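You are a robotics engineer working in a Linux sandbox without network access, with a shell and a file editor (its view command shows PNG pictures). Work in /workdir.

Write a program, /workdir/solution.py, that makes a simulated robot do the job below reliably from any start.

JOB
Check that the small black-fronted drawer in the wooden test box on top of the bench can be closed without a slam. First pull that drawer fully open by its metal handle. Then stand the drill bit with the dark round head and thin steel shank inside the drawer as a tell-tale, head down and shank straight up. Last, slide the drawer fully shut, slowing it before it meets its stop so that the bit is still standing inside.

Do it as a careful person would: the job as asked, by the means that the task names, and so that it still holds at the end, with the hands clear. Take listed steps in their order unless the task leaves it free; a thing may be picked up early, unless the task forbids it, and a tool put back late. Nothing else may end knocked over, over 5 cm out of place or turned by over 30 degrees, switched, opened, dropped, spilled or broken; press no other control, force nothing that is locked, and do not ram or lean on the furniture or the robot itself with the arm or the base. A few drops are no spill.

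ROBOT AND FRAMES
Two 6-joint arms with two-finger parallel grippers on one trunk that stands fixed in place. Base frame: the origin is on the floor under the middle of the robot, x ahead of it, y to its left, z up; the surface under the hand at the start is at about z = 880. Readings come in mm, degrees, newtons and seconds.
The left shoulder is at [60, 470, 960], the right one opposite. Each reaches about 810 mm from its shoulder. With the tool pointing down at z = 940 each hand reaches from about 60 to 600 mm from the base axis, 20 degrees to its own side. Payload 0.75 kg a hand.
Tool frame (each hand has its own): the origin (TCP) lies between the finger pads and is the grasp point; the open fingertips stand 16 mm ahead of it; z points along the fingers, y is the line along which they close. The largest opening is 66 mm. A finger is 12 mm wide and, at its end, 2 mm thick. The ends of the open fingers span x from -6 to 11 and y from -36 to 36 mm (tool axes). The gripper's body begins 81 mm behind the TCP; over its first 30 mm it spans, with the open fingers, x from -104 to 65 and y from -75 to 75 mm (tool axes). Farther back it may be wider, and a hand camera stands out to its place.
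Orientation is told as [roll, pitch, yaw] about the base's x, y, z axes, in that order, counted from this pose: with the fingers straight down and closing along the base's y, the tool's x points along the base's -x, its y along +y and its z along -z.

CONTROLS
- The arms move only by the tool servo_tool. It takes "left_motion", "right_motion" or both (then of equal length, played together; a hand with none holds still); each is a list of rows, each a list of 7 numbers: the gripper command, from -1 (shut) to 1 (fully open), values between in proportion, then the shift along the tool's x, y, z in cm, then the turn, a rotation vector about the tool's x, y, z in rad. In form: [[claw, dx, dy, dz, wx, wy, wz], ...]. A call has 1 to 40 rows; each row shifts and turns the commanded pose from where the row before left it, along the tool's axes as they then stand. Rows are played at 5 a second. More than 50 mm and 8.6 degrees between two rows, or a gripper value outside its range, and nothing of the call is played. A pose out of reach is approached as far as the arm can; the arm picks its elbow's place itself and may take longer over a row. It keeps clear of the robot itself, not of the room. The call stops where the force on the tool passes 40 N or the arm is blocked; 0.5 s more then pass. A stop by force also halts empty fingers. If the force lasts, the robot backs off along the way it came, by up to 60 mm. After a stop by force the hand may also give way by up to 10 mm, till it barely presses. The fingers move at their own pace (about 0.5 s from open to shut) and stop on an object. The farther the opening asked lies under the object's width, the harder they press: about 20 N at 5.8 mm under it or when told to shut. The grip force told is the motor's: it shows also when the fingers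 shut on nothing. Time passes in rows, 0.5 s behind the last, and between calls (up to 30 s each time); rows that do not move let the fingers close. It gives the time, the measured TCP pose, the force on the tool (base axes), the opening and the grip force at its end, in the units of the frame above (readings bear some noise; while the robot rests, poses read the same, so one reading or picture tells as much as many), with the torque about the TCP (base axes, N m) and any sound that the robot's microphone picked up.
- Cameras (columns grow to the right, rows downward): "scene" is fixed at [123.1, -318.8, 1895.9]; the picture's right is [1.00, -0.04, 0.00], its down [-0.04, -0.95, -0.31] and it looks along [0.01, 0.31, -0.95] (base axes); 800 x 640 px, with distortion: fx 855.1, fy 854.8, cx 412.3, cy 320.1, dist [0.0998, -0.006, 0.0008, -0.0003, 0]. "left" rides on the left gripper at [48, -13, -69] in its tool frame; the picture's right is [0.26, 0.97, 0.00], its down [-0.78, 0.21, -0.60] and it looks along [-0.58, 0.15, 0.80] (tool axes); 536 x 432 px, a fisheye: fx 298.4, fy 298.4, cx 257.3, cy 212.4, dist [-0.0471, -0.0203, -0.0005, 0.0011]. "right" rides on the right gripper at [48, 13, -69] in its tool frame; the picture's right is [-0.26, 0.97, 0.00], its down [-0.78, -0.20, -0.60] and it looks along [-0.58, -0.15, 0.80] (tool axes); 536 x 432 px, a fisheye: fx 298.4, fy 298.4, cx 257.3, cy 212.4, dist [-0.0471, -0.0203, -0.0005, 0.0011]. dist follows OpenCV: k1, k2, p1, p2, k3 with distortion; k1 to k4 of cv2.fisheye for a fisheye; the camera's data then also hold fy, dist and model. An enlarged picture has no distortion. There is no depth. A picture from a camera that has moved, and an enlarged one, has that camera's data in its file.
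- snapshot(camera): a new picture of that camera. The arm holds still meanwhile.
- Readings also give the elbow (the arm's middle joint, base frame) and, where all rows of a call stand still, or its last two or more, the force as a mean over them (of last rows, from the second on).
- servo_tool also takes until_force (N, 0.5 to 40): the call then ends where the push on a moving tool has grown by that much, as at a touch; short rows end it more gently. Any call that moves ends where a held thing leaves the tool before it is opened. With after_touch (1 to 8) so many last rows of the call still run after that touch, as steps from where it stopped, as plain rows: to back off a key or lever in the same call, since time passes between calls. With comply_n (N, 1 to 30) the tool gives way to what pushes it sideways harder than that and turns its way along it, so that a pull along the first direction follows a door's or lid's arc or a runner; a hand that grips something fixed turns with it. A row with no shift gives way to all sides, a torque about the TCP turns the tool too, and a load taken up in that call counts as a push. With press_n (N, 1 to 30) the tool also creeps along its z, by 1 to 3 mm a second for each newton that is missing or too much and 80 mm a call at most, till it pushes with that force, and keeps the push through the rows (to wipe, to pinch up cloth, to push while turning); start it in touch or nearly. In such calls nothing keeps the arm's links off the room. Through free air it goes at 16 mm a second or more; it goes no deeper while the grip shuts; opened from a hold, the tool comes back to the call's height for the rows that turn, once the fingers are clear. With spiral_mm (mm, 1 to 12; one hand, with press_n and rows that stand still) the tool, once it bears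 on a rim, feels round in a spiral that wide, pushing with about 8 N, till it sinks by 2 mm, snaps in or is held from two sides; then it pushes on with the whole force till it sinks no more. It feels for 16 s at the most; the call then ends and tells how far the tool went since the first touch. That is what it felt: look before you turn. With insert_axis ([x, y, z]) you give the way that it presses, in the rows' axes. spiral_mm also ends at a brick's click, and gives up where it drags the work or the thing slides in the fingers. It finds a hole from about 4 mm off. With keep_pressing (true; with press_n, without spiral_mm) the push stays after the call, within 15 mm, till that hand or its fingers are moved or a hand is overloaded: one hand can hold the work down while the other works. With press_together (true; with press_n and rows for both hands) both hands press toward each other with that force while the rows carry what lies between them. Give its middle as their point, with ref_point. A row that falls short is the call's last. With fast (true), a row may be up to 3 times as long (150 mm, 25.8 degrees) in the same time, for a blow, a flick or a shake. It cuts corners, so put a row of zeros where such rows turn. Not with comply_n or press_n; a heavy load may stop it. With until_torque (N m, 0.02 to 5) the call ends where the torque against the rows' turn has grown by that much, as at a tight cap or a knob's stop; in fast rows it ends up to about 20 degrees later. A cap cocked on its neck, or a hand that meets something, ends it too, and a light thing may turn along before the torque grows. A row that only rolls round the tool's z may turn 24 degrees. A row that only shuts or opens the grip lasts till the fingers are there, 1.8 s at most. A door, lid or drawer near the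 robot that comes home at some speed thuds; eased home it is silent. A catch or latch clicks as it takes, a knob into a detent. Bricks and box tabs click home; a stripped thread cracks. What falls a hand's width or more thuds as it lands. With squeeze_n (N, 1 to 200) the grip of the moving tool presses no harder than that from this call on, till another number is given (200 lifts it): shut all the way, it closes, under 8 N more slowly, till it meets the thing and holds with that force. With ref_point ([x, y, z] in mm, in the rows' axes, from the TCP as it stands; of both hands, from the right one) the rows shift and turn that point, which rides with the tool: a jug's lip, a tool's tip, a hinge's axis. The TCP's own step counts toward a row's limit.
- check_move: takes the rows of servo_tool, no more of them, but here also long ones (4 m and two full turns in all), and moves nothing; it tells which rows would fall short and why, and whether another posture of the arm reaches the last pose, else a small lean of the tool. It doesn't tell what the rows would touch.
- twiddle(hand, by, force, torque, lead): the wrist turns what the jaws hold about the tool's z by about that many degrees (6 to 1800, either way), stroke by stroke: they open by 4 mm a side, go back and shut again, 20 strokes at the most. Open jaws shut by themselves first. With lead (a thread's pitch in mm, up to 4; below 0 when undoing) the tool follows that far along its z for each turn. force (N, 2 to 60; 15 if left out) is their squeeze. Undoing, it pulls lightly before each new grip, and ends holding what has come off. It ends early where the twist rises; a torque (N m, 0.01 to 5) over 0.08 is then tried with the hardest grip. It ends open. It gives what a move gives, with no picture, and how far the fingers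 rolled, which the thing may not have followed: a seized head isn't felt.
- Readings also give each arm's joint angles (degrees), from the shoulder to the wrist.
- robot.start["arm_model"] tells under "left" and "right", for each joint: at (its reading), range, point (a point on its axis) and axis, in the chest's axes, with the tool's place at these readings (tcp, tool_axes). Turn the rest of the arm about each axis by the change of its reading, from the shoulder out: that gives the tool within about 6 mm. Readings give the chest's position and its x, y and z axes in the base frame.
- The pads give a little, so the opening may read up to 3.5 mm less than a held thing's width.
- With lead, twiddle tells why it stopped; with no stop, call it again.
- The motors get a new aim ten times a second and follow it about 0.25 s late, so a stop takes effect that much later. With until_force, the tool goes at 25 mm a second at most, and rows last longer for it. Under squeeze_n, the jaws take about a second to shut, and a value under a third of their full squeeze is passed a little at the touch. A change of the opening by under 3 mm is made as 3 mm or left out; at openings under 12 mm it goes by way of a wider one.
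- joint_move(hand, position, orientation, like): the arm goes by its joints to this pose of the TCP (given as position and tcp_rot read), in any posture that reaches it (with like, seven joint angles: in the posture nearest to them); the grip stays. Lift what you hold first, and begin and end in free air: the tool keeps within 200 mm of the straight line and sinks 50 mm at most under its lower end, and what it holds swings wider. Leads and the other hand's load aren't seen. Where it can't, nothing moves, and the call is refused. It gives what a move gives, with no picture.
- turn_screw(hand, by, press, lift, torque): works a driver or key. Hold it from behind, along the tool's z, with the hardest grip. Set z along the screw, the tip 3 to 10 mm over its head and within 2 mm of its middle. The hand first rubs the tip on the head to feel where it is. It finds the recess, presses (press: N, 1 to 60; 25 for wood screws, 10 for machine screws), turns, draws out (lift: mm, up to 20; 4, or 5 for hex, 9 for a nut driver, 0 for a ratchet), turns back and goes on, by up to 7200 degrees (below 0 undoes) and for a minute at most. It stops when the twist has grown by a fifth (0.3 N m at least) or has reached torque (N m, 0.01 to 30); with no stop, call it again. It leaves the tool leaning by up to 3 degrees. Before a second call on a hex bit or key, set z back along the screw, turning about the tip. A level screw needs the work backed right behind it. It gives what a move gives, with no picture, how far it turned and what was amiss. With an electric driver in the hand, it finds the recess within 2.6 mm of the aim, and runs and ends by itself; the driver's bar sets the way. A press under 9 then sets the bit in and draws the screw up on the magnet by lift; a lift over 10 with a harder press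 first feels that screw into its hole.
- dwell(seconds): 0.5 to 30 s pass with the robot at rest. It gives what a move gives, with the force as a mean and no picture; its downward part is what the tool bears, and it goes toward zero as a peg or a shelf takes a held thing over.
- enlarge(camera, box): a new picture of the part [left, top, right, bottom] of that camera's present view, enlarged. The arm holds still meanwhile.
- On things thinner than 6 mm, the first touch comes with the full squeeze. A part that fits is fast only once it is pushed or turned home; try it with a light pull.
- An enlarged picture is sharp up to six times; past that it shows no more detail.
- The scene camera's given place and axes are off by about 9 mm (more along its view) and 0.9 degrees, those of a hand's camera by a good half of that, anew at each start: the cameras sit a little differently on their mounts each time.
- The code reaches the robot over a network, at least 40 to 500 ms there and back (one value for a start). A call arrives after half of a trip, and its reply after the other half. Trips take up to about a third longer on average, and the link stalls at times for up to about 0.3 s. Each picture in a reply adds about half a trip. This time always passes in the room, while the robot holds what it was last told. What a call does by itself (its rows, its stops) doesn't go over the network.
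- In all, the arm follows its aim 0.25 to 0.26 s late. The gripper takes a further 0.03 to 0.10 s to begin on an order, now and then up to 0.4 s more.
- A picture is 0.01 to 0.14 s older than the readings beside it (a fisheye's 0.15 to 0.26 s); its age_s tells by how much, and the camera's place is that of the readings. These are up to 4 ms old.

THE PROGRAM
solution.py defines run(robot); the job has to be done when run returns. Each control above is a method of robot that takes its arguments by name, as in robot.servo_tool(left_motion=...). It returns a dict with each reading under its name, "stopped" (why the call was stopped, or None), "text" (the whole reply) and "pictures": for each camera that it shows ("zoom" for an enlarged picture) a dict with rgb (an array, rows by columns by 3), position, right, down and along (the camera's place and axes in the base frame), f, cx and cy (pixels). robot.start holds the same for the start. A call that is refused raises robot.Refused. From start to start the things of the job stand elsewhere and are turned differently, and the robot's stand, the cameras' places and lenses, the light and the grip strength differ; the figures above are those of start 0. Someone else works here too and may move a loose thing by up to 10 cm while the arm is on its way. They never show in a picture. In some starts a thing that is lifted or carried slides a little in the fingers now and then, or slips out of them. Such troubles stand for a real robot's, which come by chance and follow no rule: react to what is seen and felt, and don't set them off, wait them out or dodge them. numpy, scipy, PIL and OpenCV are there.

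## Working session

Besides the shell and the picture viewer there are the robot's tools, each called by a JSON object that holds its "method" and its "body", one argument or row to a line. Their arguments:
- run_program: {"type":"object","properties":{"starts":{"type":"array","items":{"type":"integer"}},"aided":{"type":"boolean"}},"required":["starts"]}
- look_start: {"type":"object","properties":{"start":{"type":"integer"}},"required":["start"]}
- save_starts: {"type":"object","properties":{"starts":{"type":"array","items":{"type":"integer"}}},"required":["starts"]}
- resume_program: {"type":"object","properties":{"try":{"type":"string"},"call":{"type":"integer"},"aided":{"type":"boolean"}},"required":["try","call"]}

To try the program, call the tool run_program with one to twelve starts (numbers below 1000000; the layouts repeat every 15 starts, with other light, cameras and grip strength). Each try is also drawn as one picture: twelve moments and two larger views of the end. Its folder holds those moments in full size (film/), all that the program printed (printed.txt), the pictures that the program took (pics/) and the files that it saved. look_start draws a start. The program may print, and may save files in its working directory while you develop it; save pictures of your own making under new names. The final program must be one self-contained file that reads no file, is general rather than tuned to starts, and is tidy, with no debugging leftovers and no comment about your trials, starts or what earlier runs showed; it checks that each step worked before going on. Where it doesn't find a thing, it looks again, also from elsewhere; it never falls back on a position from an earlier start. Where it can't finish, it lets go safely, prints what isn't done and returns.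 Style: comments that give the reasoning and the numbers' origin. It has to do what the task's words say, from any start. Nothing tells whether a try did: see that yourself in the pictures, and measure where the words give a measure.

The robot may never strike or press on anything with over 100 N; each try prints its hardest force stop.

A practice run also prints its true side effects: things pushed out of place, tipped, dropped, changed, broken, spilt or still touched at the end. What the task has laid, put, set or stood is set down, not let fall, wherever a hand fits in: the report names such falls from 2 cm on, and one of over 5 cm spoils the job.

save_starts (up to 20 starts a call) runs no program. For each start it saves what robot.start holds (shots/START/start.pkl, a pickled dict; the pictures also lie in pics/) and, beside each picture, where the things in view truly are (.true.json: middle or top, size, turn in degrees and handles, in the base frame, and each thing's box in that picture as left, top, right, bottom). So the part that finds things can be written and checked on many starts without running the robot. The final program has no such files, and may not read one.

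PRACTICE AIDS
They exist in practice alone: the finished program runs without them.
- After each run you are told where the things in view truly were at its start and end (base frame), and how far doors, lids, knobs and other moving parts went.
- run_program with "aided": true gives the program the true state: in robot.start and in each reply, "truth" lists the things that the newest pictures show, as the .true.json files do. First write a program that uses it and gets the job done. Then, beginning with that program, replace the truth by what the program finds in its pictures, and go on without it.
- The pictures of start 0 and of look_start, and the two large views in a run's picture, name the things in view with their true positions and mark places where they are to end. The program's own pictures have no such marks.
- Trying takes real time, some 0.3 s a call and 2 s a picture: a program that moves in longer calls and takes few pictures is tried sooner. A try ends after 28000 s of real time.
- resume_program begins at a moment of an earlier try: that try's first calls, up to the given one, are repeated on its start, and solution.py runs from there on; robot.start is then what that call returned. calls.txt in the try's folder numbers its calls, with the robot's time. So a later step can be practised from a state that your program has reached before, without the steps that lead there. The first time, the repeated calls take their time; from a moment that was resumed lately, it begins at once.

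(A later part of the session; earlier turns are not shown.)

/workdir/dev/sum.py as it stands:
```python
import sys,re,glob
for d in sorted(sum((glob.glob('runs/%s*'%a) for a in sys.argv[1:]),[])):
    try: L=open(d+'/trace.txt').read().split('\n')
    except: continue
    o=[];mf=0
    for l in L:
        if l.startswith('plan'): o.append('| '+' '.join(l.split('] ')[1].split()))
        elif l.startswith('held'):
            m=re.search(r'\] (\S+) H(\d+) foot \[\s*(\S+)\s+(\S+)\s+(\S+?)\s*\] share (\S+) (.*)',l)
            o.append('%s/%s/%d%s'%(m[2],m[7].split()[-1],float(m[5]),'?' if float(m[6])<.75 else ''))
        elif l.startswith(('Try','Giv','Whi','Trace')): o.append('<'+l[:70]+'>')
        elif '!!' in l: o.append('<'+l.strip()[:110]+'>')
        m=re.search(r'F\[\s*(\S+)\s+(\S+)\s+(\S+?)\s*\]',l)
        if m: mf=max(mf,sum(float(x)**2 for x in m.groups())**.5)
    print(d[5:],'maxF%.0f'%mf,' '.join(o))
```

{"method": "run_program", "body": {
  "starts": [101,102,103,104,105,106,107,108,109,110,111,112],
  "aided": true
}}

```text
start 101: the program ran to its end; ended at 170 s after 113 calls; force stops 0; side effects: none; picture: runs/023_start101/film.png
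truly, at the start (base frame, mm): test drawer middle [523.0, 110.0, 937.0], slid to 0.0 (shut 0.0, open 220.0); 26 mm cup bit middle [279.0, -286.0, 914.0], turned -178.0 degrees; runner tester switch middle [397.0, -90.0, 978.0], turned to -0.0 degrees (shut 0.0, open 90.0); runner tester zero button middle [403.0, -90.0, 920.0], slid to -0.0 (shut 0.0, open 5.0); branding press ram middle [469.0, -360.0, 1043.0], slid to -0.0 (shut 0.0, open 44.0); grooved carcass middle [370.0, 452.0, 927.0], turned 180.0 degrees; dowels drawer middle [444.0, 44.0, 716.0], slid to 0.0 (shut 0.0, open 336.0); branding press lever middle [473.0, -415.0, 1280.0], turned to -0.0 degrees (shut 0.0, open 80.0); die heater switch middle [347.0, -515.0, 928.0], turned to -0.0 degrees (shut 0.0, open 90.0); blank plaque middle [289.0, -511.0, 889.0], turned -90.0 degrees
truly, at the end (base frame, mm): test drawer middle [523.0, 110.0, 937.0], slid to -0.0 (shut 0.0, open 220.0); 26 mm cup bit middle [538.0, 127.0, 953.0], turned -152.0 degrees; runner tester switch middle [397.0, -90.0, 978.0], turned to -0.0 degrees (shut 0.0, open 90.0); runner tester zero button middle [403.0, -90.0, 920.0], slid to -0.0 (shut 0.0, open 5.0); dowels drawer middle [444.0, 44.0, 716.0], slid to 0.0 (shut 0.0, open 336.0); branding press ram middle [469.0, -360.0, 1043.0], slid to -0.0 (shut 0.0, open 44.0); grooved carcass middle [370.0, 452.0, 927.0], turned 180.0 degrees; blank plaque middle [289.0, -511.0, 889.0], turned -90.0 degrees; die heater switch middle [347.0, -515.0, 928.0], turned to -0.0 degrees (shut 0.0, open 90.0); branding press lever middle [473.0, -415.0, 1280.0], turned to -0.0 degrees (shut 0.0, open 80.0)
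truly, parts that move: test drawer slides from 0 (shut) to 220 (open) mm: 0 at the start, 0 to 220 on the way, -0 at the end; runner tester switch turns from 0 (shut) to 90 (open) degrees: -0 at the start, -0 to -0 on the way, -0 at the end; runner tester zero button slides from 0 (shut) to 5 (open) mm: -0 at the start, -0 to -0 on the way, -0 at the end; branding press ram slides from 0 (shut) to 44 (open) mm: -0 at the start, -0 to -0 on the way, -0 at the end; dowels drawer slides from 0 (shut) to 336 (open) mm: 0 at the start, 0 to 0 on the way, 0 at the end; branding press lever turns from 0 (shut) to 80 (open) degrees: -0 at the start, -0 to -0 on the way, -0 at the end; die heater switch turns from 0 (shut) to 90 (open) degrees: -0 at the start, -0 to -0 on the way, -0 at the end; screws drawer slides from 0 (shut) to 336 (open) mm: 0 at the start, 0 to 0 on the way, 0 at the end

start 102: the program ran to its end; ended at 204 s after 114 calls; force stops 0; side effects: none; picture: runs/023_start102/film.png
truly, at the start (base frame, mm): test drawer middle [523.0, 160.0, 937.0], slid to 0.0 (shut 0.0, open 220.0); 26 mm cup bit middle [308.0, -256.0, 914.0], turned 130.0 degrees; runner tester switch middle [397.0, -40.0, 978.0], turned to -0.0 degrees (shut 0.0, open 90.0); runner tester zero button middle [403.0, -40.0, 920.0], slid to -0.0 (shut 0.0, open 5.0); branding press ram middle [469.0, -310.0, 1043.0], slid to -0.0 (shut 0.0, open 44.0); blank plaque middle [289.0, -407.0, 889.0], turned -90.0 degrees; dowels drawer middle [444.0, 94.0, 716.0], slid to 0.0 (shut 0.0, open 336.0); die heater switch middle [347.0, -465.0, 928.0], turned to -0.0 degrees (shut 0.0, open 90.0)
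truly, at the end (base frame, mm): test drawer middle [523.0, 160.0, 937.0], slid to -0.0 (shut 0.0, open 220.0); 26 mm cup bit middle [473.0, 131.0, 953.0], turned -135.0 degrees; runner tester switch middle [397.0, -40.0, 978.0], turned to -0.0 degrees (shut 0.0, open 90.0); runner tester zero button middle [403.0, -40.0, 920.0], slid to -0.0 (shut 0.0, open 5.0); branding press ram middle [469.0, -310.0, 1043.0], slid to -0.0 (shut 0.0, open 44.0); dowels drawer middle [444.0, 94.0, 716.0], slid to 0.0 (shut 0.0, open 336.0); blank plaque middle [289.0, -407.0, 889.0], turned -90.0 degrees; die heater switch middle [347.0, -465.0, 928.0], turned to -0.0 degrees (shut 0.0, open 90.0); branding press lever middle [473.0, -365.0, 1280.0], turned to -0.0 degrees (shut 0.0, open 80.0)
truly, parts that move: test drawer slides from 0 (shut) to 220 (open) mm: 0 at the start, 0 to 220 on the way, -0 at the end; runner tester switch turns from 0 (shut) to 90 (open) degrees: -0 at the start, -0 to -0 on the way, -0 at the end; runner tester zero button slides from 0 (shut) to 5 (open) mm: -0 at the start, -0 to -0 on the way, -0 at the end; branding press ram slides from 0 (shut) to 44 (open) mm: -0 at the start, -0 to -0 on the way, -0 at the end; dowels drawer slides from 0 (shut) to 336 (open) mm: 0 at the start, 0 to 0 on the way, 0 at the end; die heater switch turns from 0 (shut) to 90 (open) degrees: -0 at the start, -0 to -0 on the way, -0 at the end; branding press lever turns from 0 (shut) to 80 (open) degrees: -0 at the start, -0 to -0 on the way, -0 at the end; screws drawer slides from 0 (shut) to 336 (open) mm: 0 at the start, 0 to 0 on the way, 0 at the end

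start 103: the program ran to its end; ended at 167 s after 114 calls; force stops 0; side effects: none; picture: runs/023_start103/film.png
truly, at the start (base frame, mm): test drawer middle [623.0, 60.0, 937.0], slid to 0.0 (shut 0.0, open 220.0); 26 mm cup bit middle [365.0, -89.0, 914.0], turned -100.0 degrees; runner tester switch middle [497.0, -140.0, 978.0], turned to -0.0 degrees (shut 0.0, open 90.0); blank plaque middle [389.0, -281.0, 889.0], turned -90.0 degrees; runner tester zero button middle [503.0, -140.0, 920.0], slid to -0.0 (shut 0.0, open 5.0); grooved carcass middle [470.0, 402.0, 927.0], turned 180.0 degrees
truly, at the end (base frame, mm): test drawer middle [623.0, 60.0, 937.0], slid to -0.0 (shut 0.0, open 220.0); 26 mm cup bit middle [632.0, 68.0, 953.0], turned -86.0 degrees; runner tester switch middle [497.0, -140.0, 978.0], turned to -0.0 degrees (shut 0.0, open 90.0); blank plaque middle [389.0, -281.0, 889.0], turned -90.0 degrees; runner tester zero button middle [503.0, -140.0, 920.0], slid to -0.0 (shut 0.0, open 5.0); dowels drawer middle [544.0, -6.0, 716.0], slid to 0.0 (shut 0.0, open 336.0); branding press ram middle [569.0, -410.0, 1043.0], slid to -0.0 (shut 0.0, open 44.0); grooved carcass middle [470.0, 402.0, 927.0], turned 180.0 degrees; die heater switch middle [447.0, -565.0, 928.0], turned to -0.0 degrees (shut 0.0, open 90.0); branding press lever middle [573.0, -465.0, 1280.0], turned to -0.0 degrees (shut 0.0, open 80.0)
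truly, parts that move: test drawer slides from 0 (shut) to 220 (open) mm: 0 at the start, 0 to 220 on the way, -0 at the end; runner tester switch turns from 0 (shut) to 90 (open) degrees: -0 at the start, -0 to -0 on the way, -0 at the end; runner tester zero button slides from 0 (shut) to 5 (open) mm: -0 at the start, -0 to -0 on the way, -0 at the end; branding press ram slides from 0 (shut) to 44 (open) mm: -0 at the start, -0 to -0 on the way, -0 at the end; dowels drawer slides from 0 (shut) to 336 (open) mm: 0 at the start, 0 to 0 on the way, 0 at the end; branding press lever turns from 0 (shut) to 80 (open) degrees: -0 at the start, -0 to -0 on the way, -0 at the end; die heater switch turns from 0 (shut) to 90 (open) degrees: -0 at the start, -0 to -0 on the way, -0 at the end; screws drawer slides from 0 (shut) to 336 (open) mm: 0 at the start, 0 to 0 on the way, 0 at the end

start 104: the program ran to its end; ended at 282 s after 148 calls; force stops 0; side effects: none; picture: runs/023_start104/film.png
truly, at the start (base frame, mm): test drawer middle [523.0, 110.0, 937.0], slid to 0.0 (shut 0.0, open 220.0); 26 mm cup bit middle [257.0, -420.0, 914.0], turned -118.0 degrees; runner tester switch middle [397.0, -90.0, 978.0], turned to -0.0 degrees (shut 0.0, open 90.0); white divider middle [370.0, 642.0, 887.0], turned 180.0 degrees; runner tester zero button middle [403.0, -90.0, 920.0], slid to -0.0 (shut 0.0, open 5.0); branding press ram middle [469.0, -360.0, 1043.0], slid to -0.0 (shut 0.0, open 44.0); cable hole sample middle [570.0, 652.0, 890.0], turned 180.0 degrees; grooved carcass middle [370.0, 452.0, 927.0], turned 180.0 degrees; branding press lever middle [473.0, -415.0, 1280.0], turned to -0.0 degrees (shut 0.0, open 80.0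); tenon test piece middle [630.0, 542.0, 925.0], turned 180.0 degrees; mortised block middle [590.0, 432.0, 899.0], turned 180.0 degrees; die heater switch middle [347.0, -515.0, 928.0], turned to -0.0 degrees (shut 0.0, open 90.0); white locker flap middle [476.0, 595.0, 1445.0], turned to 0.0 degrees (shut 0.0, open 100.0); blank plaque middle [289.0, -525.0, 889.0], turned -90.0 degrees; crimping press lever middle [737.0, 510.0, 1120.0], turned to -0.0 degrees (shut 0.0, open 80.0)
truly, at the end (base frame, mm): test drawer middle [523.0, 110.0, 937.0], slid to -0.0 (shut 0.0, open 220.0); 26 mm cup bit middle [532.0, 127.0, 953.0], turned -41.0 degrees; runner tester switch middle [397.0, -90.0, 978.0], turned to -0.0 degrees (shut 0.0, open 90.0); runner tester zero button middle [403.0, -90.0, 920.0], slid to -0.0 (shut 0.0, open 5.0); branding press ram middle [469.0, -360.0, 1043.0], slid to -0.0 (shut 0.0, open 44.0); dowels drawer middle [444.0, 44.0, 716.0], slid to 0.0 (shut 0.0, open 336.0); grooved carcass middle [370.0, 452.0, 927.0], turned 180.0 degrees; die heater switch middle [347.0, -515.0, 928.0], turned to -0.0 degrees (shut 0.0, open 90.0); branding press lever middle [473.0, -415.0, 1280.0], turned to -0.0 degrees (shut 0.0, open 80.0); blank plaque middle [289.0, -525.0, 889.0], turned -90.0 degrees; mortised block middle [590.0, 432.0, 899.0], turned 180.0 degrees
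truly, parts that move: test drawer slides from 0 (shut) to 220 (open) mm: 0 at the start, 0 to 220 on the way, -0 at the end; runner tester switch turns from 0 (shut) to 90 (open) degrees: -0 at the start, -0 to -0 on the way, -0 at the end; runner tester zero button slides from 0 (shut) to 5 (open) mm: -0 at the start, -0 to -0 on the way, -0 at the end; branding press ram slides from 0 (shut) to 44 (open) mm: -0 at the start, -0 to -0 on the way, -0 at the end; branding press lever turns from 0 (shut) to 80 (open) degrees: -0 at the start, -0 to -0 on the way, -0 at the end; die heater switch turns from 0 (shut) to 90 (open) degrees: -0 at the start, -0 to -0 on the way, -0 at the end; white locker flap turns from 0 (shut) to 100 (open) degrees: 0 at the start, 0 to 0 on the way, 0 at the end; crimping press lever turns from 0 (shut) to 80 (open) degrees: -0 at the start, -0 to -0 on the way, -0 at the end

start 105: the program ran to its end; ended at 188 s after 113 calls; force stops 0; side effects: none; picture: runs/023_start105/film.png
truly, at the start (base frame, mm): test drawer middle [523.0, 110.0, 937.0], slid to 0.0 (shut 0.0, open 220.0); 26 mm cup bit middle [291.0, -266.0, 914.0], turned -130.0 degrees; runner tester switch middle [397.0, -90.0, 978.0], turned to -0.0 degrees (shut 0.0, open 90.0); runner tester zero button middle [403.0, -90.0, 920.0], slid to -0.0 (shut 0.0, open 5.0); white divider middle [370.0, 642.0, 887.0], turned 180.0 degrees; branding press ram middle [469.0, -360.0, 1043.0], slid to -0.0 (shut 0.0, open 44.0); cable hole sample middle [570.0, 652.0, 890.0], turned 180.0 degrees; grooved carcass middle [370.0, 452.0, 927.0], turned 180.0 degrees; blank plaque middle [289.0, -435.0, 889.0], turned -90.0 degrees; branding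 press lever middle [473.0, -415.0, 1280.0], turned to -0.0 degrees (shut 0.0, open 80.0); die heater switch middle [347.0, -515.0, 928.0], turned to -0.0 degrees (shut 0.0, open 90.0); dowels drawer middle [444.0, 44.0, 716.0], slid to 0.0 (shut 0.0, open 336.0); terminals drawer middle [474.0, 582.0, 722.0], slid to 0.0 (shut 0.0, open 240.0)
truly, at the end (base frame, mm): test drawer middle [523.0, 110.0, 937.0], slid to -0.0 (shut 0.0, open 220.0); 26 mm cup bit middle [534.0, 126.0, 953.0], turned -109.0 degrees; runner tester switch middle [397.0, -90.0, 978.0], turned to -0.0 degrees (shut 0.0, open 90.0); runner tester zero button middle [403.0, -90.0, 920.0], slid to -0.0 (shut 0.0, open 5.0); branding press ram middle [469.0, -360.0, 1043.0], slid to -0.0 (shut 0.0, open 44.0); dowels drawer middle [444.0, 44.0, 716.0], slid to 0.0 (shut 0.0, open 336.0); blank plaque middle [289.0, -435.0, 889.0], turned -90.0 degrees; die heater switch middle [347.0, -515.0, 928.0], turned to -0.0 degrees (shut 0.0, open 90.0); branding press lever middle [473.0, -415.0, 1280.0], turned to -0.0 degrees (shut 0.0, open 80.0)
truly, parts that move: test drawer slides from 0 (shut) to 220 (open) mm: 0 at the start, 0 to 220 on the way, -0 at the end; runner tester switch turns from 0 (shut) to 90 (open) degrees: -0 at the start, -0 to -0 on the way, -0 at the end; runner tester zero button slides from 0 (shut) to 5 (open) mm: -0 at the start, -0 to -0 on the way, -0 at the end; branding press ram slides from 0 (shut) to 44 (open) mm: -0 at the start, -0 to -0 on the way, -0 at the end; branding press lever turns from 0 (shut) to 80 (open) degrees: -0 at the start, -0 to -0 on the way, -0 at the end; die heater switch turns from 0 (shut) to 90 (open) degrees: -0 at the start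, -0 to -0 on the way, -0 at the end; dowels drawer slides from 0 (shut) to 336 (open) mm: 0 at the start, 0 to 0 on the way, 0 at the end; terminals drawer slides from 0 (shut) to 240 (open) mm: 0 at the start, 0 to 0 on the way, 0 at the end

start 106: the program ran to its end; ended at 205 s after 114 calls; force stops 0; side effects: none; picture: runs/023_start106/film.png
truly, at the start (base frame, mm): test drawer middle [523.0, 160.0, 937.0], slid to 0.0 (shut 0.0, open 220.0); 26 mm cup bit middle [261.0, -328.0, 914.0], turned 126.0 degrees; runner tester switch middle [397.0, -40.0, 978.0], turned to -0.0 degrees (shut 0.0, open 90.0); runner tester zero button middle [403.0, -40.0, 920.0], slid to -0.0 (shut 0.0, open 5.0); branding press ram middle [469.0, -310.0, 1043.0], slid to -0.0 (shut 0.0, open 44.0); grooved carcass middle [370.0, 502.0, 927.0], turned 180.0 degrees; blank plaque middle [289.0, -442.0, 889.0], turned -90.0 degrees; die heater switch middle [347.0, -465.0, 928.0], turned to -0.0 degrees (shut 0.0, open 90.0); dowels drawer middle [444.0, 94.0, 716.0], slid to 0.0 (shut 0.0, open 336.0)
truly, at the end (base frame, mm): test drawer middle [523.0, 160.0, 937.0], slid to -0.0 (shut 0.0, open 220.0); 26 mm cup bit middle [478.0, 130.0, 953.0], turned -139.0 degrees; runner tester switch middle [397.0, -40.0, 978.0], turned to -0.0 degrees (shut 0.0, open 90.0); runner tester zero button middle [403.0, -40.0, 920.0], slid to -0.0 (shut 0.0, open 5.0); branding press ram middle [469.0, -310.0, 1043.0], slid to -0.0 (shut 0.0, open 44.0); dowels drawer middle [444.0, 94.0, 716.0], slid to 0.0 (shut 0.0, open 336.0); grooved carcass middle [370.0, 502.0, 927.0], turned 180.0 degrees; blank plaque middle [289.0, -442.0, 889.0], turned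 -90.0 degrees; die heater switch middle [347.0, -465.0, 928.0], turned to -0.0 degrees (shut 0.0, open 90.0); branding press lever middle [473.0, -365.0, 1280.0], turned to -0.0 degrees (shut 0.0, open 80.0)
truly, parts that move: test drawer slides from 0 (shut) to 220 (open) mm: 0 at the start, 0 to 220 on the way, -0 at the end; runner tester switch turns from 0 (shut) to 90 (open) degrees: -0 at the start, -0 to -0 on the way, -0 at the end; runner tester zero button slides from 0 (shut) to 5 (open) mm: -0 at the start, -0 to -0 on the way, -0 at the end; branding press ram slides from 0 (shut) to 44 (open) mm: -0 at the start, -0 to -0 on the way, -0 at the end; die heater switch turns from 0 (shut) to 90 (open) degrees: -0 at the start, -0 to -0 on the way, -0 at the end; dowels drawer slides from 0 (shut) to 336 (open) mm: 0 at the start, 0 to 0 on the way, 0 at the end; branding press lever turns from 0 (shut) to 80 (open) degrees: -0 at the start, -0 to -0 on the way, -0 at the end; screws drawer slides from 0 (shut) to 336 (open) mm: 0 at the start, 0 to 0 on the way, 0 at the end

start 107: the program ran to its end; ended at 214 s after 118 calls; force stops 0; side effects: none; picture: runs/023_start107/film.png
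truly, at the start (base frame, mm): test drawer middle [623.0, 160.0, 937.0], slid to 0.0 (shut 0.0, open 220.0); 26 mm cup bit middle [481.0, -5.0, 914.0], turned -17.0 degrees; runner tester switch middle [497.0, -40.0, 978.0], turned to -0.0 degrees (shut 0.0, open 90.0); runner tester zero button middle [503.0, -40.0, 920.0], slid to -0.0 (shut 0.0, open 5.0); blank plaque middle [389.0, -209.0, 889.0], turned -90.0 degrees; grooved carcass middle [470.0, 502.0, 927.0], turned 180.0 degrees; branding press ram middle [569.0, -310.0, 1043.0], slid to -0.0 (shut 0.0, open 44.0); dowels drawer middle [544.0, 94.0, 716.0], slid to 0.0 (shut 0.0, open 336.0)
truly, at the end (base frame, mm): test drawer middle [623.0, 160.0, 937.0], slid to -0.0 (shut 0.0, open 220.0); 26 mm cup bit middle [573.0, 128.0, 953.0], turned 79.0 degrees; runner tester switch middle [497.0, -40.0, 978.0], turned to -0.0 degrees (shut 0.0, open 90.0); blank plaque middle [389.0, -209.0, 889.0], turned -90.0 degrees; runner tester zero button middle [503.0, -40.0, 920.0], slid to -0.0 (shut 0.0, open 5.0); branding press ram middle [569.0, -310.0, 1043.0], slid to -0.0 (shut 0.0, open 44.0); dowels drawer middle [544.0, 94.0, 716.0], slid to 0.0 (shut 0.0, open 336.0); die heater switch middle [447.0, -465.0, 928.0], turned to -0.0 degrees (shut 0.0, open 90.0); branding press lever middle [573.0, -365.0, 1280.0], turned to -0.0 degrees (shut 0.0, open 80.0)
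truly, parts that move: test drawer slides from 0 (shut) to 220 (open) mm: 0 at the start, 0 to 220 on the way, -0 at the end; runner tester switch turns from 0 (shut) to 90 (open) degrees: -0 at the start, -0 to -0 on the way, -0 at the end; runner tester zero button slides from 0 (shut) to 5 (open) mm: -0 at the start, -0 to -0 on the way, -0 at the end; branding press ram slides from 0 (shut) to 44 (open) mm: -0 at the start, -0 to -0 on the way, -0 at the end; dowels drawer slides from 0 (shut) to 336 (open) mm: 0 at the start, 0 to 0 on the way, 0 at the end; die heater switch turns from 0 (shut) to 90 (open) degrees: -0 at the start, -0 to -0 on the way, -0 at the end; branding press lever turns from 0 (shut) to 80 (open) degrees: -0 at the start, -0 to -0 on the way, -0 at the end; thickness gauge ram slides from 0 (shut) to 45 (open) mm: 0 at the start, 0 to 0 on the way, 0 at the end

start 108: the program ran to its end; ended at 215 s after 144 calls; force stops 0; side effects: none; picture: runs/023_start108/film.png
truly, at the start (base frame, mm): test drawer middle [573.0, 160.0, 937.0], slid to 0.0 (shut 0.0, open 220.0); 26 mm cup bit middle [329.0, -76.0, 914.0], turned 36.0 degrees; runner tester switch middle [447.0, -40.0, 978.0], turned to -0.0 degrees (shut 0.0, open 90.0); runner tester zero button middle [453.0, -40.0, 920.0], slid to -0.0 (shut 0.0, open 5.0); blank plaque middle [339.0, -164.0, 889.0], turned -90.0 degrees; grooved carcass middle [420.0, 502.0, 927.0], turned 180.0 degrees; branding press ram middle [519.0, -310.0, 1043.0], slid to -0.0 (shut 0.0, open 44.0); dowels drawer middle [494.0, 94.0, 716.0], slid to 0.0 (shut 0.0, open 336.0)
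truly, at the end (base frame, mm): test drawer middle [573.0, 160.0, 937.0], slid to -0.0 (shut 0.0, open 220.0); 26 mm cup bit middle [523.0, 125.0, 953.0], turned 75.0 degrees; runner tester switch middle [447.0, -40.0, 978.0], turned to -0.0 degrees (shut 0.0, open 90.0); blank plaque middle [339.0, -164.0, 889.0], turned -90.0 degrees; runner tester zero button middle [453.0, -40.0, 920.0], slid to -0.0 (shut 0.0, open 5.0); branding press ram middle [519.0, -310.0, 1043.0], slid to -0.0 (shut 0.0, open 44.0); dowels drawer middle [494.0, 94.0, 716.0], slid to 0.0 (shut 0.0, open 336.0); grooved carcass middle [420.0, 502.0, 927.0], turned 180.0 degrees; die heater switch middle [397.0, -465.0, 928.0], turned to -0.0 degrees (shut 0.0, open 90.0); branding press lever middle [523.0, -365.0, 1280.0], turned to -0.0 degrees (shut 0.0, open 80.0); mortised block middle [640.0, 482.0, 899.0], turned 180.0 degrees
truly, parts that move: test drawer slides from 0 (shut) to 220 (open) mm: 0 at the start, 0 to 220 on the way, -0 at the end; runner tester switch turns from 0 (shut) to 90 (open) degrees: -0 at the start, -0 to -0 on the way, -0 at the end; runner tester zero button slides from 0 (shut) to 5 (open) mm: -0 at the start, -0 to -0 on the way, -0 at the end; branding press ram slides from 0 (shut) to 44 (open) mm: -0 at the start, -0 to -0 on the way, -0 at the end; dowels drawer slides from 0 (shut) to 336 (open) mm: 0 at the start, 0 to 0 on the way, 0 at the end; die heater switch turns from 0 (shut) to 90 (open) degrees: -0 at the start, -0 to -0 on the way, -0 at the end; branding press lever turns from 0 (shut) to 80 (open) degrees: -0 at the start, -0 to -0 on the way, -0 at the end; screws drawer slides from 0 (shut) to 336 (open) mm: 0 at the start, 0 to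 0 on the way, 0 at the end

start 109: the program ran to its end; ended at 360 s after 155 calls; force stops 0; side effects: cup bit tipped; cup bit on the floor; cup bit was dropped, not set down; picture: runs/023_start109/film.png
truly, at the start (base frame, mm): test drawer middle [623.0, 60.0, 937.0], slid to 0.0 (shut 0.0, open 220.0); 26 mm cup bit middle [391.0, -118.0, 914.0], turned 97.0 degrees; runner tester switch middle [497.0, -140.0, 978.0], turned to -0.0 degrees (shut 0.0, open 90.0); blank plaque middle [389.0, -219.0, 889.0], turned -90.0 degrees; runner tester zero button middle [503.0, -140.0, 920.0], slid to -0.0 (shut 0.0, open 5.0); grooved carcass middle [470.0, 402.0, 927.0], turned 180.0 degrees
truly, at the end (base frame, mm): test drawer middle [403.0, 60.0, 937.0], slid to 220.0 (shut 0.0, open 220.0); 26 mm cup bit middle [153.0, -453.0, 10.0], turned 109.0 degrees; test drawer tray top [419.0, 60.0, 919.0], turned -90.0 degrees; blank plaque middle [388.0, -258.0, 889.0], turned -92.0 degrees; branding press ram middle [569.0, -410.0, 1043.0], slid to -0.0 (shut 0.0, open 44.0); runner tester switch middle [497.0, -140.0, 978.0], turned to -0.0 degrees (shut 0.0, open 90.0); runner tester zero button middle [503.0, -140.0, 920.0], slid to -0.0 (shut 0.0, open 5.0); die heater switch middle [447.0, -565.0, 928.0], turned to -0.0 degrees (shut 0.0, open 90.0); branding press lever middle [573.0, -465.0, 1280.0], turned to -0.0 degrees (shut 0.0, open 80.0); grooved carcass middle [470.0, 402.0, 927.0], turned 180.0 degrees
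truly, parts that move: test drawer slides from 0 (shut) to 220 (open) mm: 0 at the start, 0 to 220 on the way, 220 at the end; runner tester switch turns from 0 (shut) to 90 (open) degrees: -0 at the start, -0 to -0 on the way, -0 at the end; runner tester zero button slides from 0 (shut) to 5 (open) mm: -0 at the start, -0 to -0 on the way, -0 at the end; branding press ram slides from 0 (shut) to 44 (open) mm: -0 at the start, -0 to -0 on the way, -0 at the end; dowels drawer slides from 0 (shut) to 336 (open) mm: 0 at the start, 0 to 0 on the way, 0 at the end; die heater switch turns from 0 (shut) to 90 (open) degrees: -0 at the start, -0 to -0 on the way, -0 at the end; branding press lever turns from 0 (shut) to 80 (open) degrees: -0 at the start, -0 to -0 on the way, -0 at the end; screws drawer slides from 0 (shut) to 336 (open) mm: 0 at the start, 0 to 0 on the way, 0 at the end
Trying again: the bit slid in the fingers.
Trying again: stopped in row 7 (right hand): the held thing left the tool; the commanded pose is now the measured one.
Trying again: the bit was not found.
Trying again: there is no room for the hand at the bit.
Trying again: the bit was not found.
Trying again: the bit was not found.
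Trying again: there is no room for the hand at the bit.
Giving up: the bit was not found. Not done: the bit does not stand in the drawer; the drawer is not shut on the bit.

start 110: the program ran to its end; ended at 193 s after 119 calls; force stops 0; side effects: none; picture: runs/023_start110/film.png
truly, at the start (base frame, mm): test drawer middle [573.0, 110.0, 937.0], slid to 0.0 (shut 0.0, open 220.0); 26 mm cup bit middle [385.0, -74.0, 914.0], turned 124.0 degrees; runner tester switch middle [447.0, -90.0, 978.0], turned to -0.0 degrees (shut 0.0, open 90.0); runner tester zero button middle [453.0, -90.0, 920.0], slid to -0.0 (shut 0.0, open 5.0); blank plaque middle [339.0, -294.0, 889.0], turned -90.0 degrees; grooved carcass middle [420.0, 452.0, 927.0], turned 180.0 degrees; branding press ram middle [519.0, -360.0, 1043.0], slid to -0.0 (shut 0.0, open 44.0); dowels drawer middle [494.0, 44.0, 716.0], slid to 0.0 (shut 0.0, open 336.0)
truly, at the end (base frame, mm): test drawer middle [573.0, 110.0, 937.0], slid to -0.0 (shut 0.0, open 220.0); 26 mm cup bit middle [585.0, 127.0, 953.0], turned -170.0 degrees; runner tester switch middle [447.0, -90.0, 978.0], turned to -0.0 degrees (shut 0.0, open 90.0); runner tester zero button middle [453.0, -90.0, 920.0], slid to -0.0 (shut 0.0, open 5.0); blank plaque middle [339.0, -294.0, 889.0], turned -90.0 degrees; branding press ram middle [519.0, -360.0, 1043.0], slid to -0.0 (shut 0.0, open 44.0); dowels drawer middle [494.0, 44.0, 716.0], slid to 0.0 (shut 0.0, open 336.0); die heater switch middle [397.0, -515.0, 928.0], turned to -0.0 degrees (shut 0.0, open 90.0); branding press lever middle [523.0, -415.0, 1280.0], turned to -0.0 degrees (shut 0.0, open 80.0)
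truly, parts that move: test drawer slides from 0 (shut) to 220 (open) mm: 0 at the start, 0 to 220 on the way, -0 at the end; runner tester switch turns from 0 (shut) to 90 (open) degrees: -0 at the start, -0 to -0 on the way, -0 at the end; runner tester zero button slides from 0 (shut) to 5 (open) mm: -0 at the start, -0 to -0 on the way, -0 at the end; branding press ram slides from 0 (shut) to 44 (open) mm: -0 at the start, -0 to -0 on the way, -0 at the end; dowels drawer slides from 0 (shut) to 336 (open) mm: 0 at the start, 0 to 0 on the way, 0 at the end; die heater switch turns from 0 (shut) to 90 (open) degrees: -0 at the start, -0 to -0 on the way, -0 at the end; branding press lever turns from 0 (shut) to 80 (open) degrees: -0 at the start, -0 to -0 on the way, -0 at the end; thickness gauge ram slides from 0 (shut) to 45 (open) mm: 0 at the start, 0 to 0 on the way, 0 at the end

start 111: the program ran to its end; ended at 199 s after 115 calls; force stops 0; side effects: none; picture: runs/023_start111/film.png
truly, at the start (base frame, mm): test drawer middle [523.0, 160.0, 937.0], slid to 0.0 (shut 0.0, open 220.0); 26 mm cup bit middle [359.0, -197.0, 914.0], turned 110.0 degrees; runner tester switch middle [397.0, -40.0, 978.0], turned to -0.0 degrees (shut 0.0, open 90.0); runner tester zero button middle [403.0, -40.0, 920.0], slid to -0.0 (shut 0.0, open 5.0); branding press ram middle [469.0, -310.0, 1043.0], slid to -0.0 (shut 0.0, open 44.0); grooved carcass middle [370.0, 502.0, 927.0], turned 180.0 degrees; dowels drawer middle [444.0, 94.0, 716.0], slid to 0.0 (shut 0.0, open 336.0)
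truly, at the end (base frame, mm): test drawer middle [523.0, 160.0, 937.0], slid to -0.0 (shut 0.0, open 220.0); 26 mm cup bit middle [491.0, 123.0, 953.0], turned 118.0 degrees; runner tester switch middle [397.0, -40.0, 978.0], turned to -0.0 degrees (shut 0.0, open 90.0); runner tester zero button middle [403.0, -40.0, 920.0], slid to -0.0 (shut 0.0, open 5.0); branding press ram middle [469.0, -310.0, 1043.0], slid to -0.0 (shut 0.0, open 44.0); dowels drawer middle [444.0, 94.0, 716.0], slid to 0.0 (shut 0.0, open 336.0); grooved carcass middle [370.0, 502.0, 927.0], turned 180.0 degrees; die heater switch middle [347.0, -465.0, 928.0], turned to -0.0 degrees (shut 0.0, open 90.0); branding press lever middle [473.0, -365.0, 1280.0], turned to -0.0 degrees (shut 0.0, open 80.0); blank plaque middle [289.0, -480.0, 889.0], turned -90.0 degrees; mortised block middle [590.0, 482.0, 899.0], turned 180.0 degrees
truly, parts that move: test drawer slides from 0 (shut) to 220 (open) mm: 0 at the start, 0 to 220 on the way, -0 at the end; runner tester switch turns from 0 (shut) to 90 (open) degrees: -0 at the start, -0 to -0 on the way, -0 at the end; runner tester zero button slides from 0 (shut) to 5 (open) mm: -0 at the start, -0 to -0 on the way, -0 at the end; branding press ram slides from 0 (shut) to 44 (open) mm: -0 at the start, -0 to -0 on the way, -0 at the end; dowels drawer slides from 0 (shut) to 336 (open) mm: 0 at the start, 0 to 0 on the way, 0 at the end; die heater switch turns from 0 (shut) to 90 (open) degrees: -0 at the start, -0 to -0 on the way, -0 at the end; branding press lever turns from 0 (shut) to 80 (open) degrees: -0 at the start, -0 to -0 on the way, -0 at the end; thickness gauge ram slides from 0 (shut) to 45 (open) mm: 0 at the start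, 0 to 0 on the way, 0 at the end

start 112: the program ran to its end; ended at 176 s after 109 calls; force stops 0; side effects: none; picture: runs/023_start112/film.png
truly, at the start (base frame, mm): test drawer middle [523.0, 160.0, 937.0], slid to 0.0 (shut 0.0, open 220.0); 26 mm cup bit middle [267.0, -131.0, 914.0], turned 87.0 degrees; runner tester switch middle [397.0, -40.0, 978.0], turned to -0.0 degrees (shut 0.0, open 90.0); runner tester zero button middle [403.0, -40.0, 920.0], slid to -0.0 (shut 0.0, open 5.0); blank plaque middle [289.0, -208.0, 889.0], turned -90.0 degrees; branding press ram middle [469.0, -310.0, 1043.0], slid to -0.0 (shut 0.0, open 44.0); grooved carcass middle [370.0, 502.0, 927.0], turned 180.0 degrees; dowels drawer middle [444.0, 94.0, 716.0], slid to 0.0 (shut 0.0, open 336.0); die heater switch middle [347.0, -465.0, 928.0], turned to -0.0 degrees (shut 0.0, open 90.0)
truly, at the end (base frame, mm): test drawer middle [523.0, 160.0, 937.0], slid to -0.0 (shut 0.0, open 220.0); 26 mm cup bit middle [470.0, 127.0, 953.0], turned 133.0 degrees; runner tester switch middle [397.0, -40.0, 978.0], turned to -0.0 degrees (shut 0.0, open 90.0); blank plaque middle [289.0, -208.0, 889.0], turned -90.0 degrees; runner tester zero button middle [403.0, -40.0, 920.0], slid to -0.0 (shut 0.0, open 5.0); branding press ram middle [469.0, -310.0, 1043.0], slid to -0.0 (shut 0.0, open 44.0); dowels drawer middle [444.0, 94.0, 716.0], slid to 0.0 (shut 0.0, open 336.0); grooved carcass middle [370.0, 502.0, 927.0], turned 180.0 degrees; branding press lever middle [473.0, -365.0, 1280.0], turned to -0.0 degrees (shut 0.0, open 80.0); die heater switch middle [347.0, -465.0, 928.0], turned to -0.0 degrees (shut 0.0, open 90.0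)
truly, parts that move: test drawer slides from 0 (shut) to 220 (open) mm: 0 at the start, 0 to 220 on the way, -0 at the end; runner tester switch turns from 0 (shut) to 90 (open) degrees: -0 at the start, -0 to -0 on the way, -0 at the end; runner tester zero button slides from 0 (shut) to 5 (open) mm: -0 at the start, -0 to -0 on the way, -0 at the end; branding press ram slides from 0 (shut) to 44 (open) mm: -0 at the start, -0 to -0 on the way, -0 at the end; dowels drawer slides from 0 (shut) to 336 (open) mm: 0 at the start, 0 to 0 on the way, 0 at the end; die heater switch turns from 0 (shut) to 90 (open) degrees: -0 at the start, -0 to -0 on the way, -0 at the end; branding press lever turns from 0 (shut) to 80 (open) degrees: -0 at the start, -0 to -0 on the way, -0 at the end; screws drawer slides from 0 (shut) to 336 (open) mm: 0 at the start, 0 to 0 on the way, 0 at the end
```

```bash
cd /workdir && python3 dev/sum.py 023
```

```text
023_start101 maxF31 | h35 t30 H36 room30.8 s0 | h35 t30 H36 room48.4 s0 36/0/-76 36/2/-38 36/4/-33 36/2/52 36/4/63 36/3/17 36/4/-6 36/0/-28
023_start102 maxF34 | h0 t28 H36 room15.4 s0 | h0 t28 H36 room21.5 s0 36/0/-69 36/2/-41 36/5/-34 36/4/55 40/5/59 40/4/17 40/3/-10 40/0/-35
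023_start103 maxF39 | h35 t28 H36 room76.0 s0 | h35 t28 H36 room74.6 s0 36/0/-74 36/2/-48 36/2/-48 36/1/-44 36/4/-37 38/2/47 38/4/62 38/4/17 38/4/-10 38/0/-29
023_start104 maxF30 | h5 t28 H36 room51.4 s0 | h0 t28 H36 room57.7 s0 36/1/-75 66/1/-65 66/3/-45 66/4/-52 65/2/-69 | h-10 t28 H36 room48.8 s0 | h-5 t28 H36 room59.2 s0 36/1/-68 36/1/-34 36/5/-34 36/3/55 36/5/62 36/5/18 36/5/-9 37/0/-24
023_start105 maxF34 | h35 t26 H36 room29.9 s0 | h40 t26 H36 room43.3 s0 36/0/-73 36/1/-41 36/6/-34 36/4/52 36/6/62 36/6/16 36/5/-14 36/0/-28
023_start106 maxF34 | h0 t30 H36 room55.9 s0 | h0 t30 H36 room62.7 s0 36/0/-69 36/1/-36 37/5/-37 36/3/48 36/7/59 36/4/14 36/4/-10 36/0/-38
023_start107 maxF35 | h0 t48 H36 room-3.6 s0 | h-5 t48 H52 room-1.9 s0 52/0/-74 52/2/-49? 51/1/-55 51/2/-49 51/1/-43 52/4/-36 52/7/48 51/2/62 51/5/16 51/6/-21 51/6/-24
023_start108 maxF34 | h50 t36 H44 room69.6 s0 | h50 t36 H44 room70.9 s0 44/0/-72 77/0/-68 77/1/-57 77/1/-56 77/1/-61 | h50 t32 H44 room67.2 s0 | h50 t32 H44 room67.9 s0 44/1/-68 44/2/-47 44/4/-37 44/4/47 44/6/57 46/3/12 46/4/-13 46/0/-28?
023_start109 maxF23 | h40 t28 H36 room35.6 s0 | h40 t28 H36 room46.9 s0 36/1/-74 36/2/-44 36/2/-42? 36/2/-42? 61/6/-63 <Trying again: the bit slid in the fingers.> 61/5/-46 62/1/-50 62/1/-55 62/1/-68 | h40 t26 H36 room27.6 s0 | h45 t26 H36 room28.0 s0 36/1/-68 36/2/-45 36/8/-49 <!! 98 stopped in row 7 (right hand): the held thing left the tool; the commanded pose is now the measured one > <Trying again: stopped in row 7 (right hand): the held thing left the t> <Trying again: the bit was not found.> <Trying again: there is no room for the hand at the bit.> <Trying again: the bit was not found.> <Trying again: the bit was not found.> <Trying again: there is no room for the hand at the bit.> <Giving up: the bit was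 not found. Not done: the bit does not stand in >
023_start110 maxF34 | h0 t36 H44 room23.3 s0 | h0 t38 H36 room29.2 s0 36/0/-71 36/2/-51 36/1/-50 36/0/-45 36/1/-41 36/4/-36 36/2/48 36/4/60 36/4/16 37/4/-6 37/0/-31
023_start111 maxF36 | h40 t28 H52 room10.3 s0 | h70 t28 H52 room12.2 s0 52/1/-71? 52/1/-43 52/1/-43 52/4/-35 52/3/64 52/6/60 52/4/18 52/3/-22 52/1/-29
023_start112 maxF35 | h45 t30 H36 room89.3 s0 | h45 t30 H36 room79.3 s0 36/0/-70 36/1/-42 36/3/-36 36/5/50 36/2/61 36/2/20 36/2/-14 36/1/-26?
```

```bash
cd /workdir && grep -n "" runs/023_start109/trace.txt | sed -n '36,140p' | grep -v "bit err\|front\|trued" | cut -c1-190 | cut -d: -f2-
```

```text
held [19.2 -0.3 31.9] 30.5 H36 foot [ -68.7 -255.2  -42.3] share 0.71 [395.0, -193.0, 915.0] 2
 27 L grip_handle<move_drawer  t51 p[ 393.7   45.1 1023.7] lag[ 2.3  0.6 -0.2] r0.3 F[-8 18 -6] g66.1 f0
 29 L lower_to<grip_handle     t53 p[426.1  53.6 974. ] lag[ 3.7  1.9 -6.3] r0.8 F[ 0 -2  5] g43.9 f0
 31 L lower_to<grip_handle     t56 p[443.8  54.5 955.2] lag[ 3.4 -0.3 -2.1] r0.2 F[-11  17  -2] g43.9 f0
 33 L bring<grip_handle        t58 p[460.9  56.3 948.9] lag[ 2.9 -1.  -0.5] r0.3 F[-12  18  -2] g43.9 f0
 34 L grip_handle<move_drawer  t59 p[461.8  55.8 950.3] lag[ 2.  -0.5 -1.9] r0.3 F[-8 11  1] g9.7 f28
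 35 L slide<move_drawer        t61 p[408.7  56.1 949.3] lag[-6.4 -0.8 -0.9] r0.8 F[ 12 -14   4] g9.7 f27
 36 L slide<move_drawer        t64 p[357.6  56.2 948.5] lag[-8.8 -0.6 -0.1] r0.8 F[ 11 -11   4] g9.7 f27
 37 L slide<move_drawer        t66 p[309.8  56.6 948. ] lag[-8.3 -0.9  0.4] r0.8 F[  9 -13   4] g9.7 f27
 38 L slide<move_drawer        t68 p[271.5  56.8 947.5] lag[-9.6 -0.7  0.9] r1.1 F[  8 -12   2] g9.7 f27
 39 L slide<move_drawer        t70 p[248.7  56.8 947.2] lag[-8.  -0.5  1.2] r1.1 F[ 7 -8  2] g9.7 f28
 40 L feel<slide               t72 p[247.2  56.9 947.3] lag[-9.  -0.6  1.1] r1.2 F[  6 -10   2] g9.7 f27
 41 L feel<slide               t73 p[244.6  56.7 947. ] lag[-8.9 -0.4  1.4] r1.2 F[  6 -10   0] g9.7 f27
 42 L feel<slide               t74 p[242.1  56.7 947.1] lag[-8.9 -0.4  1.3] r1.2 F[ 6 -7  0] g9.7 f27
 43 L feel<slide               t75 p[240.1  56.7 947.3] lag[-9.4 -0.4  1.1] r1.3 F[  8 -15   4] g9.7 f27
 44 L feel<slide               t77 p[240.   56.8 947.2] lag[-11.8  -0.5   1.2] r1.2 F[ 12 -16   0] g9.7 f27
 45 L feel<slide               t78 p[239.9  56.8 947.2] lag[-14.2  -0.5   1.2] r1.3 F[ 15 -16   0] g9.7 f27
 46 L feel<slide               t79 p[239.8  56.8 947.2] lag[-16.6  -0.5   1.2] r1.4 F[ 17 -15   0] g9.7 f27
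 47 L feel<slide               t80 p[240.   56.8 947.3] lag[-9.2 -0.5  1.1] r1.4 F[  9 -18   0] g9.7 f27
 48 L let_handle_go<move_drawer t82 p[232.3  55.8 944.6] lag[-1.5  0.5  3.8] r0.6 F[  2 -13  -1] g43.7 f0
 49 L withdraw<let_handle_go   t83 p[232.   57.2 944.5] lag[-1.2 -0.9  8.1] r1.0 F[ 2 -3 -5] g43.7 f0
 50 L withdraw<let_handle_go   t86 p[ 176.3   55.9 1005.9] lag[-0.1  0.4 11.8] r1.6 F[ 1  2 -9] g43.7 f0
 52 L open_drawer<<module>     t88 p[ 176.4  124.1 1014.2] lag[-0.2  2.2  3.5] r0.8 F[  0 -15   3] g43.7 f0
 53 R take_bit<put_bit_in      t89 p[ 395.6 -190.   948.3] lag[ 0.9 -0.9  1.8] r0.5 F[ 1  2 -1] g8.8 f27
held [19.2 -0.3 31.9] 30.5 H36 foot [ -69.5 -259.2  -42.1] share 0.73 [394.0, -196.0, 915.0] 2
 55 R carry<_carry2            t93 p[ 395.1 -100.3  952.6] lag[-0.3  3.6 -2.5] r0.2 F[-11 -12  -4] g8.8 f27
held [29.5 -0.  55.1] 27.5 H61 foot [ -66.9 -164.9  -63.2] share 0.96 [397.0, -104.0, 922.0] 6
Trying again: the bit slid in the fingers.
 57 R raise_right_hand<after_trouble_with_bit t95 p[393.9 -98.7 968.4] lag[ 0.9  2.  15. ] r1.9 F[ -2  -2 -11] g8.8 f27
 58 R take_bit<put_bit_in      t96 p[394.2 -98.7 969.6] lag[ 0.6  2.  13.8] r1.8 F[  0  -1 -10] g8.8 f27
held [29.5 -0.  55.1] 27.5 H61 foot [ -69.4 -164.8  -46.4] share 1.00 [395.0, -103.0, 939.0] 5
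place r14.5 [ -69.1 -178.1  -68. ] h40 t27 H36 room46.9 s0 [ -69.1 -178.1  -68. ]
 60 R carry<_carry2            t98 p[ 397.4 -110.5  966.1] lag[-1.1  0.4  6.4] r0.9 F[ 8  6 -2] g8.8 f27
held [29.4 -0.2 56.1] 26.9 H62 foot [ -66.6 -179.   -50.9] share 0.94 [395.0, -118.0, 933.0] 1
 62 R carry<_carry2            t100 p[ 396.5 -110.3  961.6] lag[-0.8  0.  -1.2] r0.4 F[6 6 4] g8.8 f27
held [29.5 -0.3 56.2] 26.9 H62 foot [ -66.7 -178.2  -55.4] share 0.91 [395.0, -117.0, 928.0] 1
 64 R feel<set_down            t102 p[ 396.  -110.7  958.8] lag[-0.3  0.4 -0.9] r0.4 F[6 7 4] g8.8 f28
 65 R feel<set_down            t103 p[ 396.  -110.4  958. ] lag[-0.3  0.1 -2.6] r0.5 F[4 6 5] g8.8 f27
 66 R feel<set_down            t104 p[ 396.3 -110.2  957.4] lag[-0.6 -0.1 -4.5] r0.6 F[5 5 5] g8.8 f28
 67 R feel<set_down            t106 p[ 396.1 -110.4  955.3] lag[-0.4  0.1 -4.9] r0.7 F[3 3 7] g8.8 f27
 68 R feel<set_down            t107 p[ 396.  -110.2  954.6] lag[-0.3 -0.1 -6.7] r0.8 F[2 3 7] g8.8 f27
 69 R feel<set_down            t108 p[ 396.3 -110.1  953.6] lag[-0.6 -0.2 -8.2] r0.8 F[2 3 6] g8.8 f27
 70 R feel<set_down            t109 p[ 396.2 -110.   950.8] lag[-0.5 -0.3 -7.9] r0.8 F[4 2 7] g8.8 f27
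 71 R feel<set_down            t110 p[ 396.4 -109.8  947.9] lag[-0.7 -0.5 -7.5] r1.0 F[2 4 8] g8.8 f27
 72 R feel<set_down            t112 p[ 396.8 -109.3  947.8] lag[-1.1 -1.  -9.9] r1.2 F[4 5 9] g8.8 f27
 73 R feel<set_down            t113 p[ 397.3 -108.5  947.8] lag[ -1.6  -1.8 -12.4] r1.6 F[ 3  5 13] g8.8 f27
 74 R feel<set_down            t114 p[ 396.4 -109.3  947.8] lag[-0.7 -1.  -4.9] r1.1 F[-3 -4  1] g8.8 f27
held [30.7 -0.5 54.9] 28.7 H62 foot [ -67.2 -177.8  -68.6] share 0.94 [395.0, -117.0, 915.0] 1
 76 R set_down<_sd2            t116 p[ 396.1 -109.8  947.4] lag[-0.4 -0.5 -4.5] r0.9 F[3 3 4] g31.9 f0
 77 R withdraw<set_down        t117 p[ 393.1 -114.4  945.3] lag[ 2.6  4.1 10.1] r0.9 F[-4 -4 -8] g31.9 f0
 78 R withdraw<set_down        t119 p[ 379.8 -126.2  981.2] lag[ 0.   2.6 14.1] r1.5 F[ -2  -2 -11] g31.9 f0
 79 R withdraw<raise_right_hand t120 p[ 379.8 -126.3  981.9] lag[ 0.   2.7 13.4] r1.5 F[ 2 -1 -9] g31.9 f0
 80 R withdraw<raise_right_hand t122 p[ 366.6 -136.9 1013.1] lag[ 0.8  2.9 13.3] r1.4 F[ 0 -1 -9] g31.9 f0
 81 R raise_right_hand<take_bit t123 p[ 366.9 -136.6 1047.1] lag[ 0.5  2.6 13.9] r1.4 F[  0  -2 -11] g31.9 f0
 82 R watch_bench<find_bit     t125 p[ 318.7 -211.1 1080.9] lag[-3.8 -1.4  5.1] r0.6 F[9 9 2] g65.9 f0
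plan r13.1 [ -54.  -174.4  -68. ] h40 t26 H36 room27.6 s0
 84 R inspect<pick_bit         t140 p[ 361.4 -148.7 1020.4] lag[ 2.1  2.1 -6.2] r0.6 F[-1  1  5] g65.9 f0
plan r13.3 [ -63.4 -176.7  -68. ] h45 t26 H36 room28.0 s0
 86 R lower_to<pick_bit        t150 p[ 377.7 -130.7  967.2] lag[ 1.5 -0.8 -9.2] r0.9 F[2 4 8] g31.9 f0
 88 R lower_to<pick_bit        t152 p[ 386.2 -122.6  933.1] lag[ 2.9  3.2 -2.4] r0.1 F[ -9 -11  -1] g31.9 f0
 90 R bring<pick_bit           t154 p[ 398.1 -109.5  920.9] lag[ 2.5  3.8 -2. ] r0.1 F[-11 -13   0] g31.9 f0
 92 R pick_bit<take_bit        t156 p[ 399.1 -108.2  921.5] lag[ 1.5  2.5 -2.6] r0.2 F[-5 -7  2] g8.6 f27
held [18.9 -0.1 31. ] 34.4 H36 foot [ -67.  -178.7  -68.2] share 0.94 [397.0, -117.0, 915.0] 1
 94 R pick_bit<take_bit        t159 p[ 398.5 -108.4  943. ] lag[ 2.1  2.7 15.9] r1.6 F[ -1  -1 -11] g8.6 f27
held [18.9 -0.1 31. ] 34.4 H36 foot [ -68.7 -180.1  -45.7] share 0.91 [396.0, -117.0, 937.0] 2
 96 R carry<_carry2            t162 p[393.9 -99.  939.9] lag[0.2 0.1 9.1] r1.2 F[13 14 -1] g8.6 f27
held [19.1  0.1 30.2] 35.6 H36 foot [ -69.1 -165.9  -49.2] share 1.00 [395.0, -107.0, 934.0] 8
   !! 98 stopped in row 7 (right hand): the held thing left the tool; the commanded pose is now the measured one ['heard: thud, thud']
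 98 R carry<_carry2            t165 p[ 385.7  -86.5 1032.2] lag[0. 0. 0.] r0.0 F[2 4 3] g0.0 f21
Trying again: stopped in row 7 (right hand): the held thing left the tool; the commanded pose is now the measured one.
 99 R withdraw<raise_right_hand t166 p[ 384.6  -87.3 1033.3] lag[1.1 0.8 6.9] r0.7 F[-6 -7 -8] g0.0 f21
100 R withdraw<raise_right_hand t168 p[ 375.9 -100.4 1054.5] lag[ 0.6 -2.6 15.1] r1.6 F[ -1  -1 -10] g0.0 f21
101 R raise_right_hand<after_trouble_with_bit t169 p[ 376.2 -100.4 1055.6] lag[ 0.3 -2.6 14. ] r1.5 F[-2  1 -9] g0.0 f21
102 R take_bit<put_bit_in      t170 p[ 376.2 -100.5 1056. ] lag[ 0.3 -2.5 13.6] r1.4 F[ 0  1 -8] g0.0 f21
103 R watch_bench<find_bit     t173 p[ 315.8 -209.7 1080.1] lag[-0.9 -2.8  5.6] r0.8 F[ 6  5 -2] g65.9 f0
105 R watch_bench<find_bit     t180 p[ 316.2 -410.3 1085.7] lag[-1.3 -2.2  0. ] r0.6 F[10  6  8] g65.9 f0
107 R watch_bench<find_bit     t188 p[ 331.3 -165.6 1089.3] lag[ 3.6  3.1 -3.6] r0.5 F[ -9 -12  -9] g65.9 f0
109 R watch_bench<find_bit     t196 p[ 368.2 -308.6 1081.7] lag[-3.3 -3.9  4. ] r0.6 F[12 10  6] g65.9 f0
Trying again: the bit was not found.
111 R take_bit<put_bit_in      t201 p[ 367.3 -310.  1081.2] lag[-2.4 -2.5  4.5] r0.6 F[8 7 3] g65.9 f0
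```

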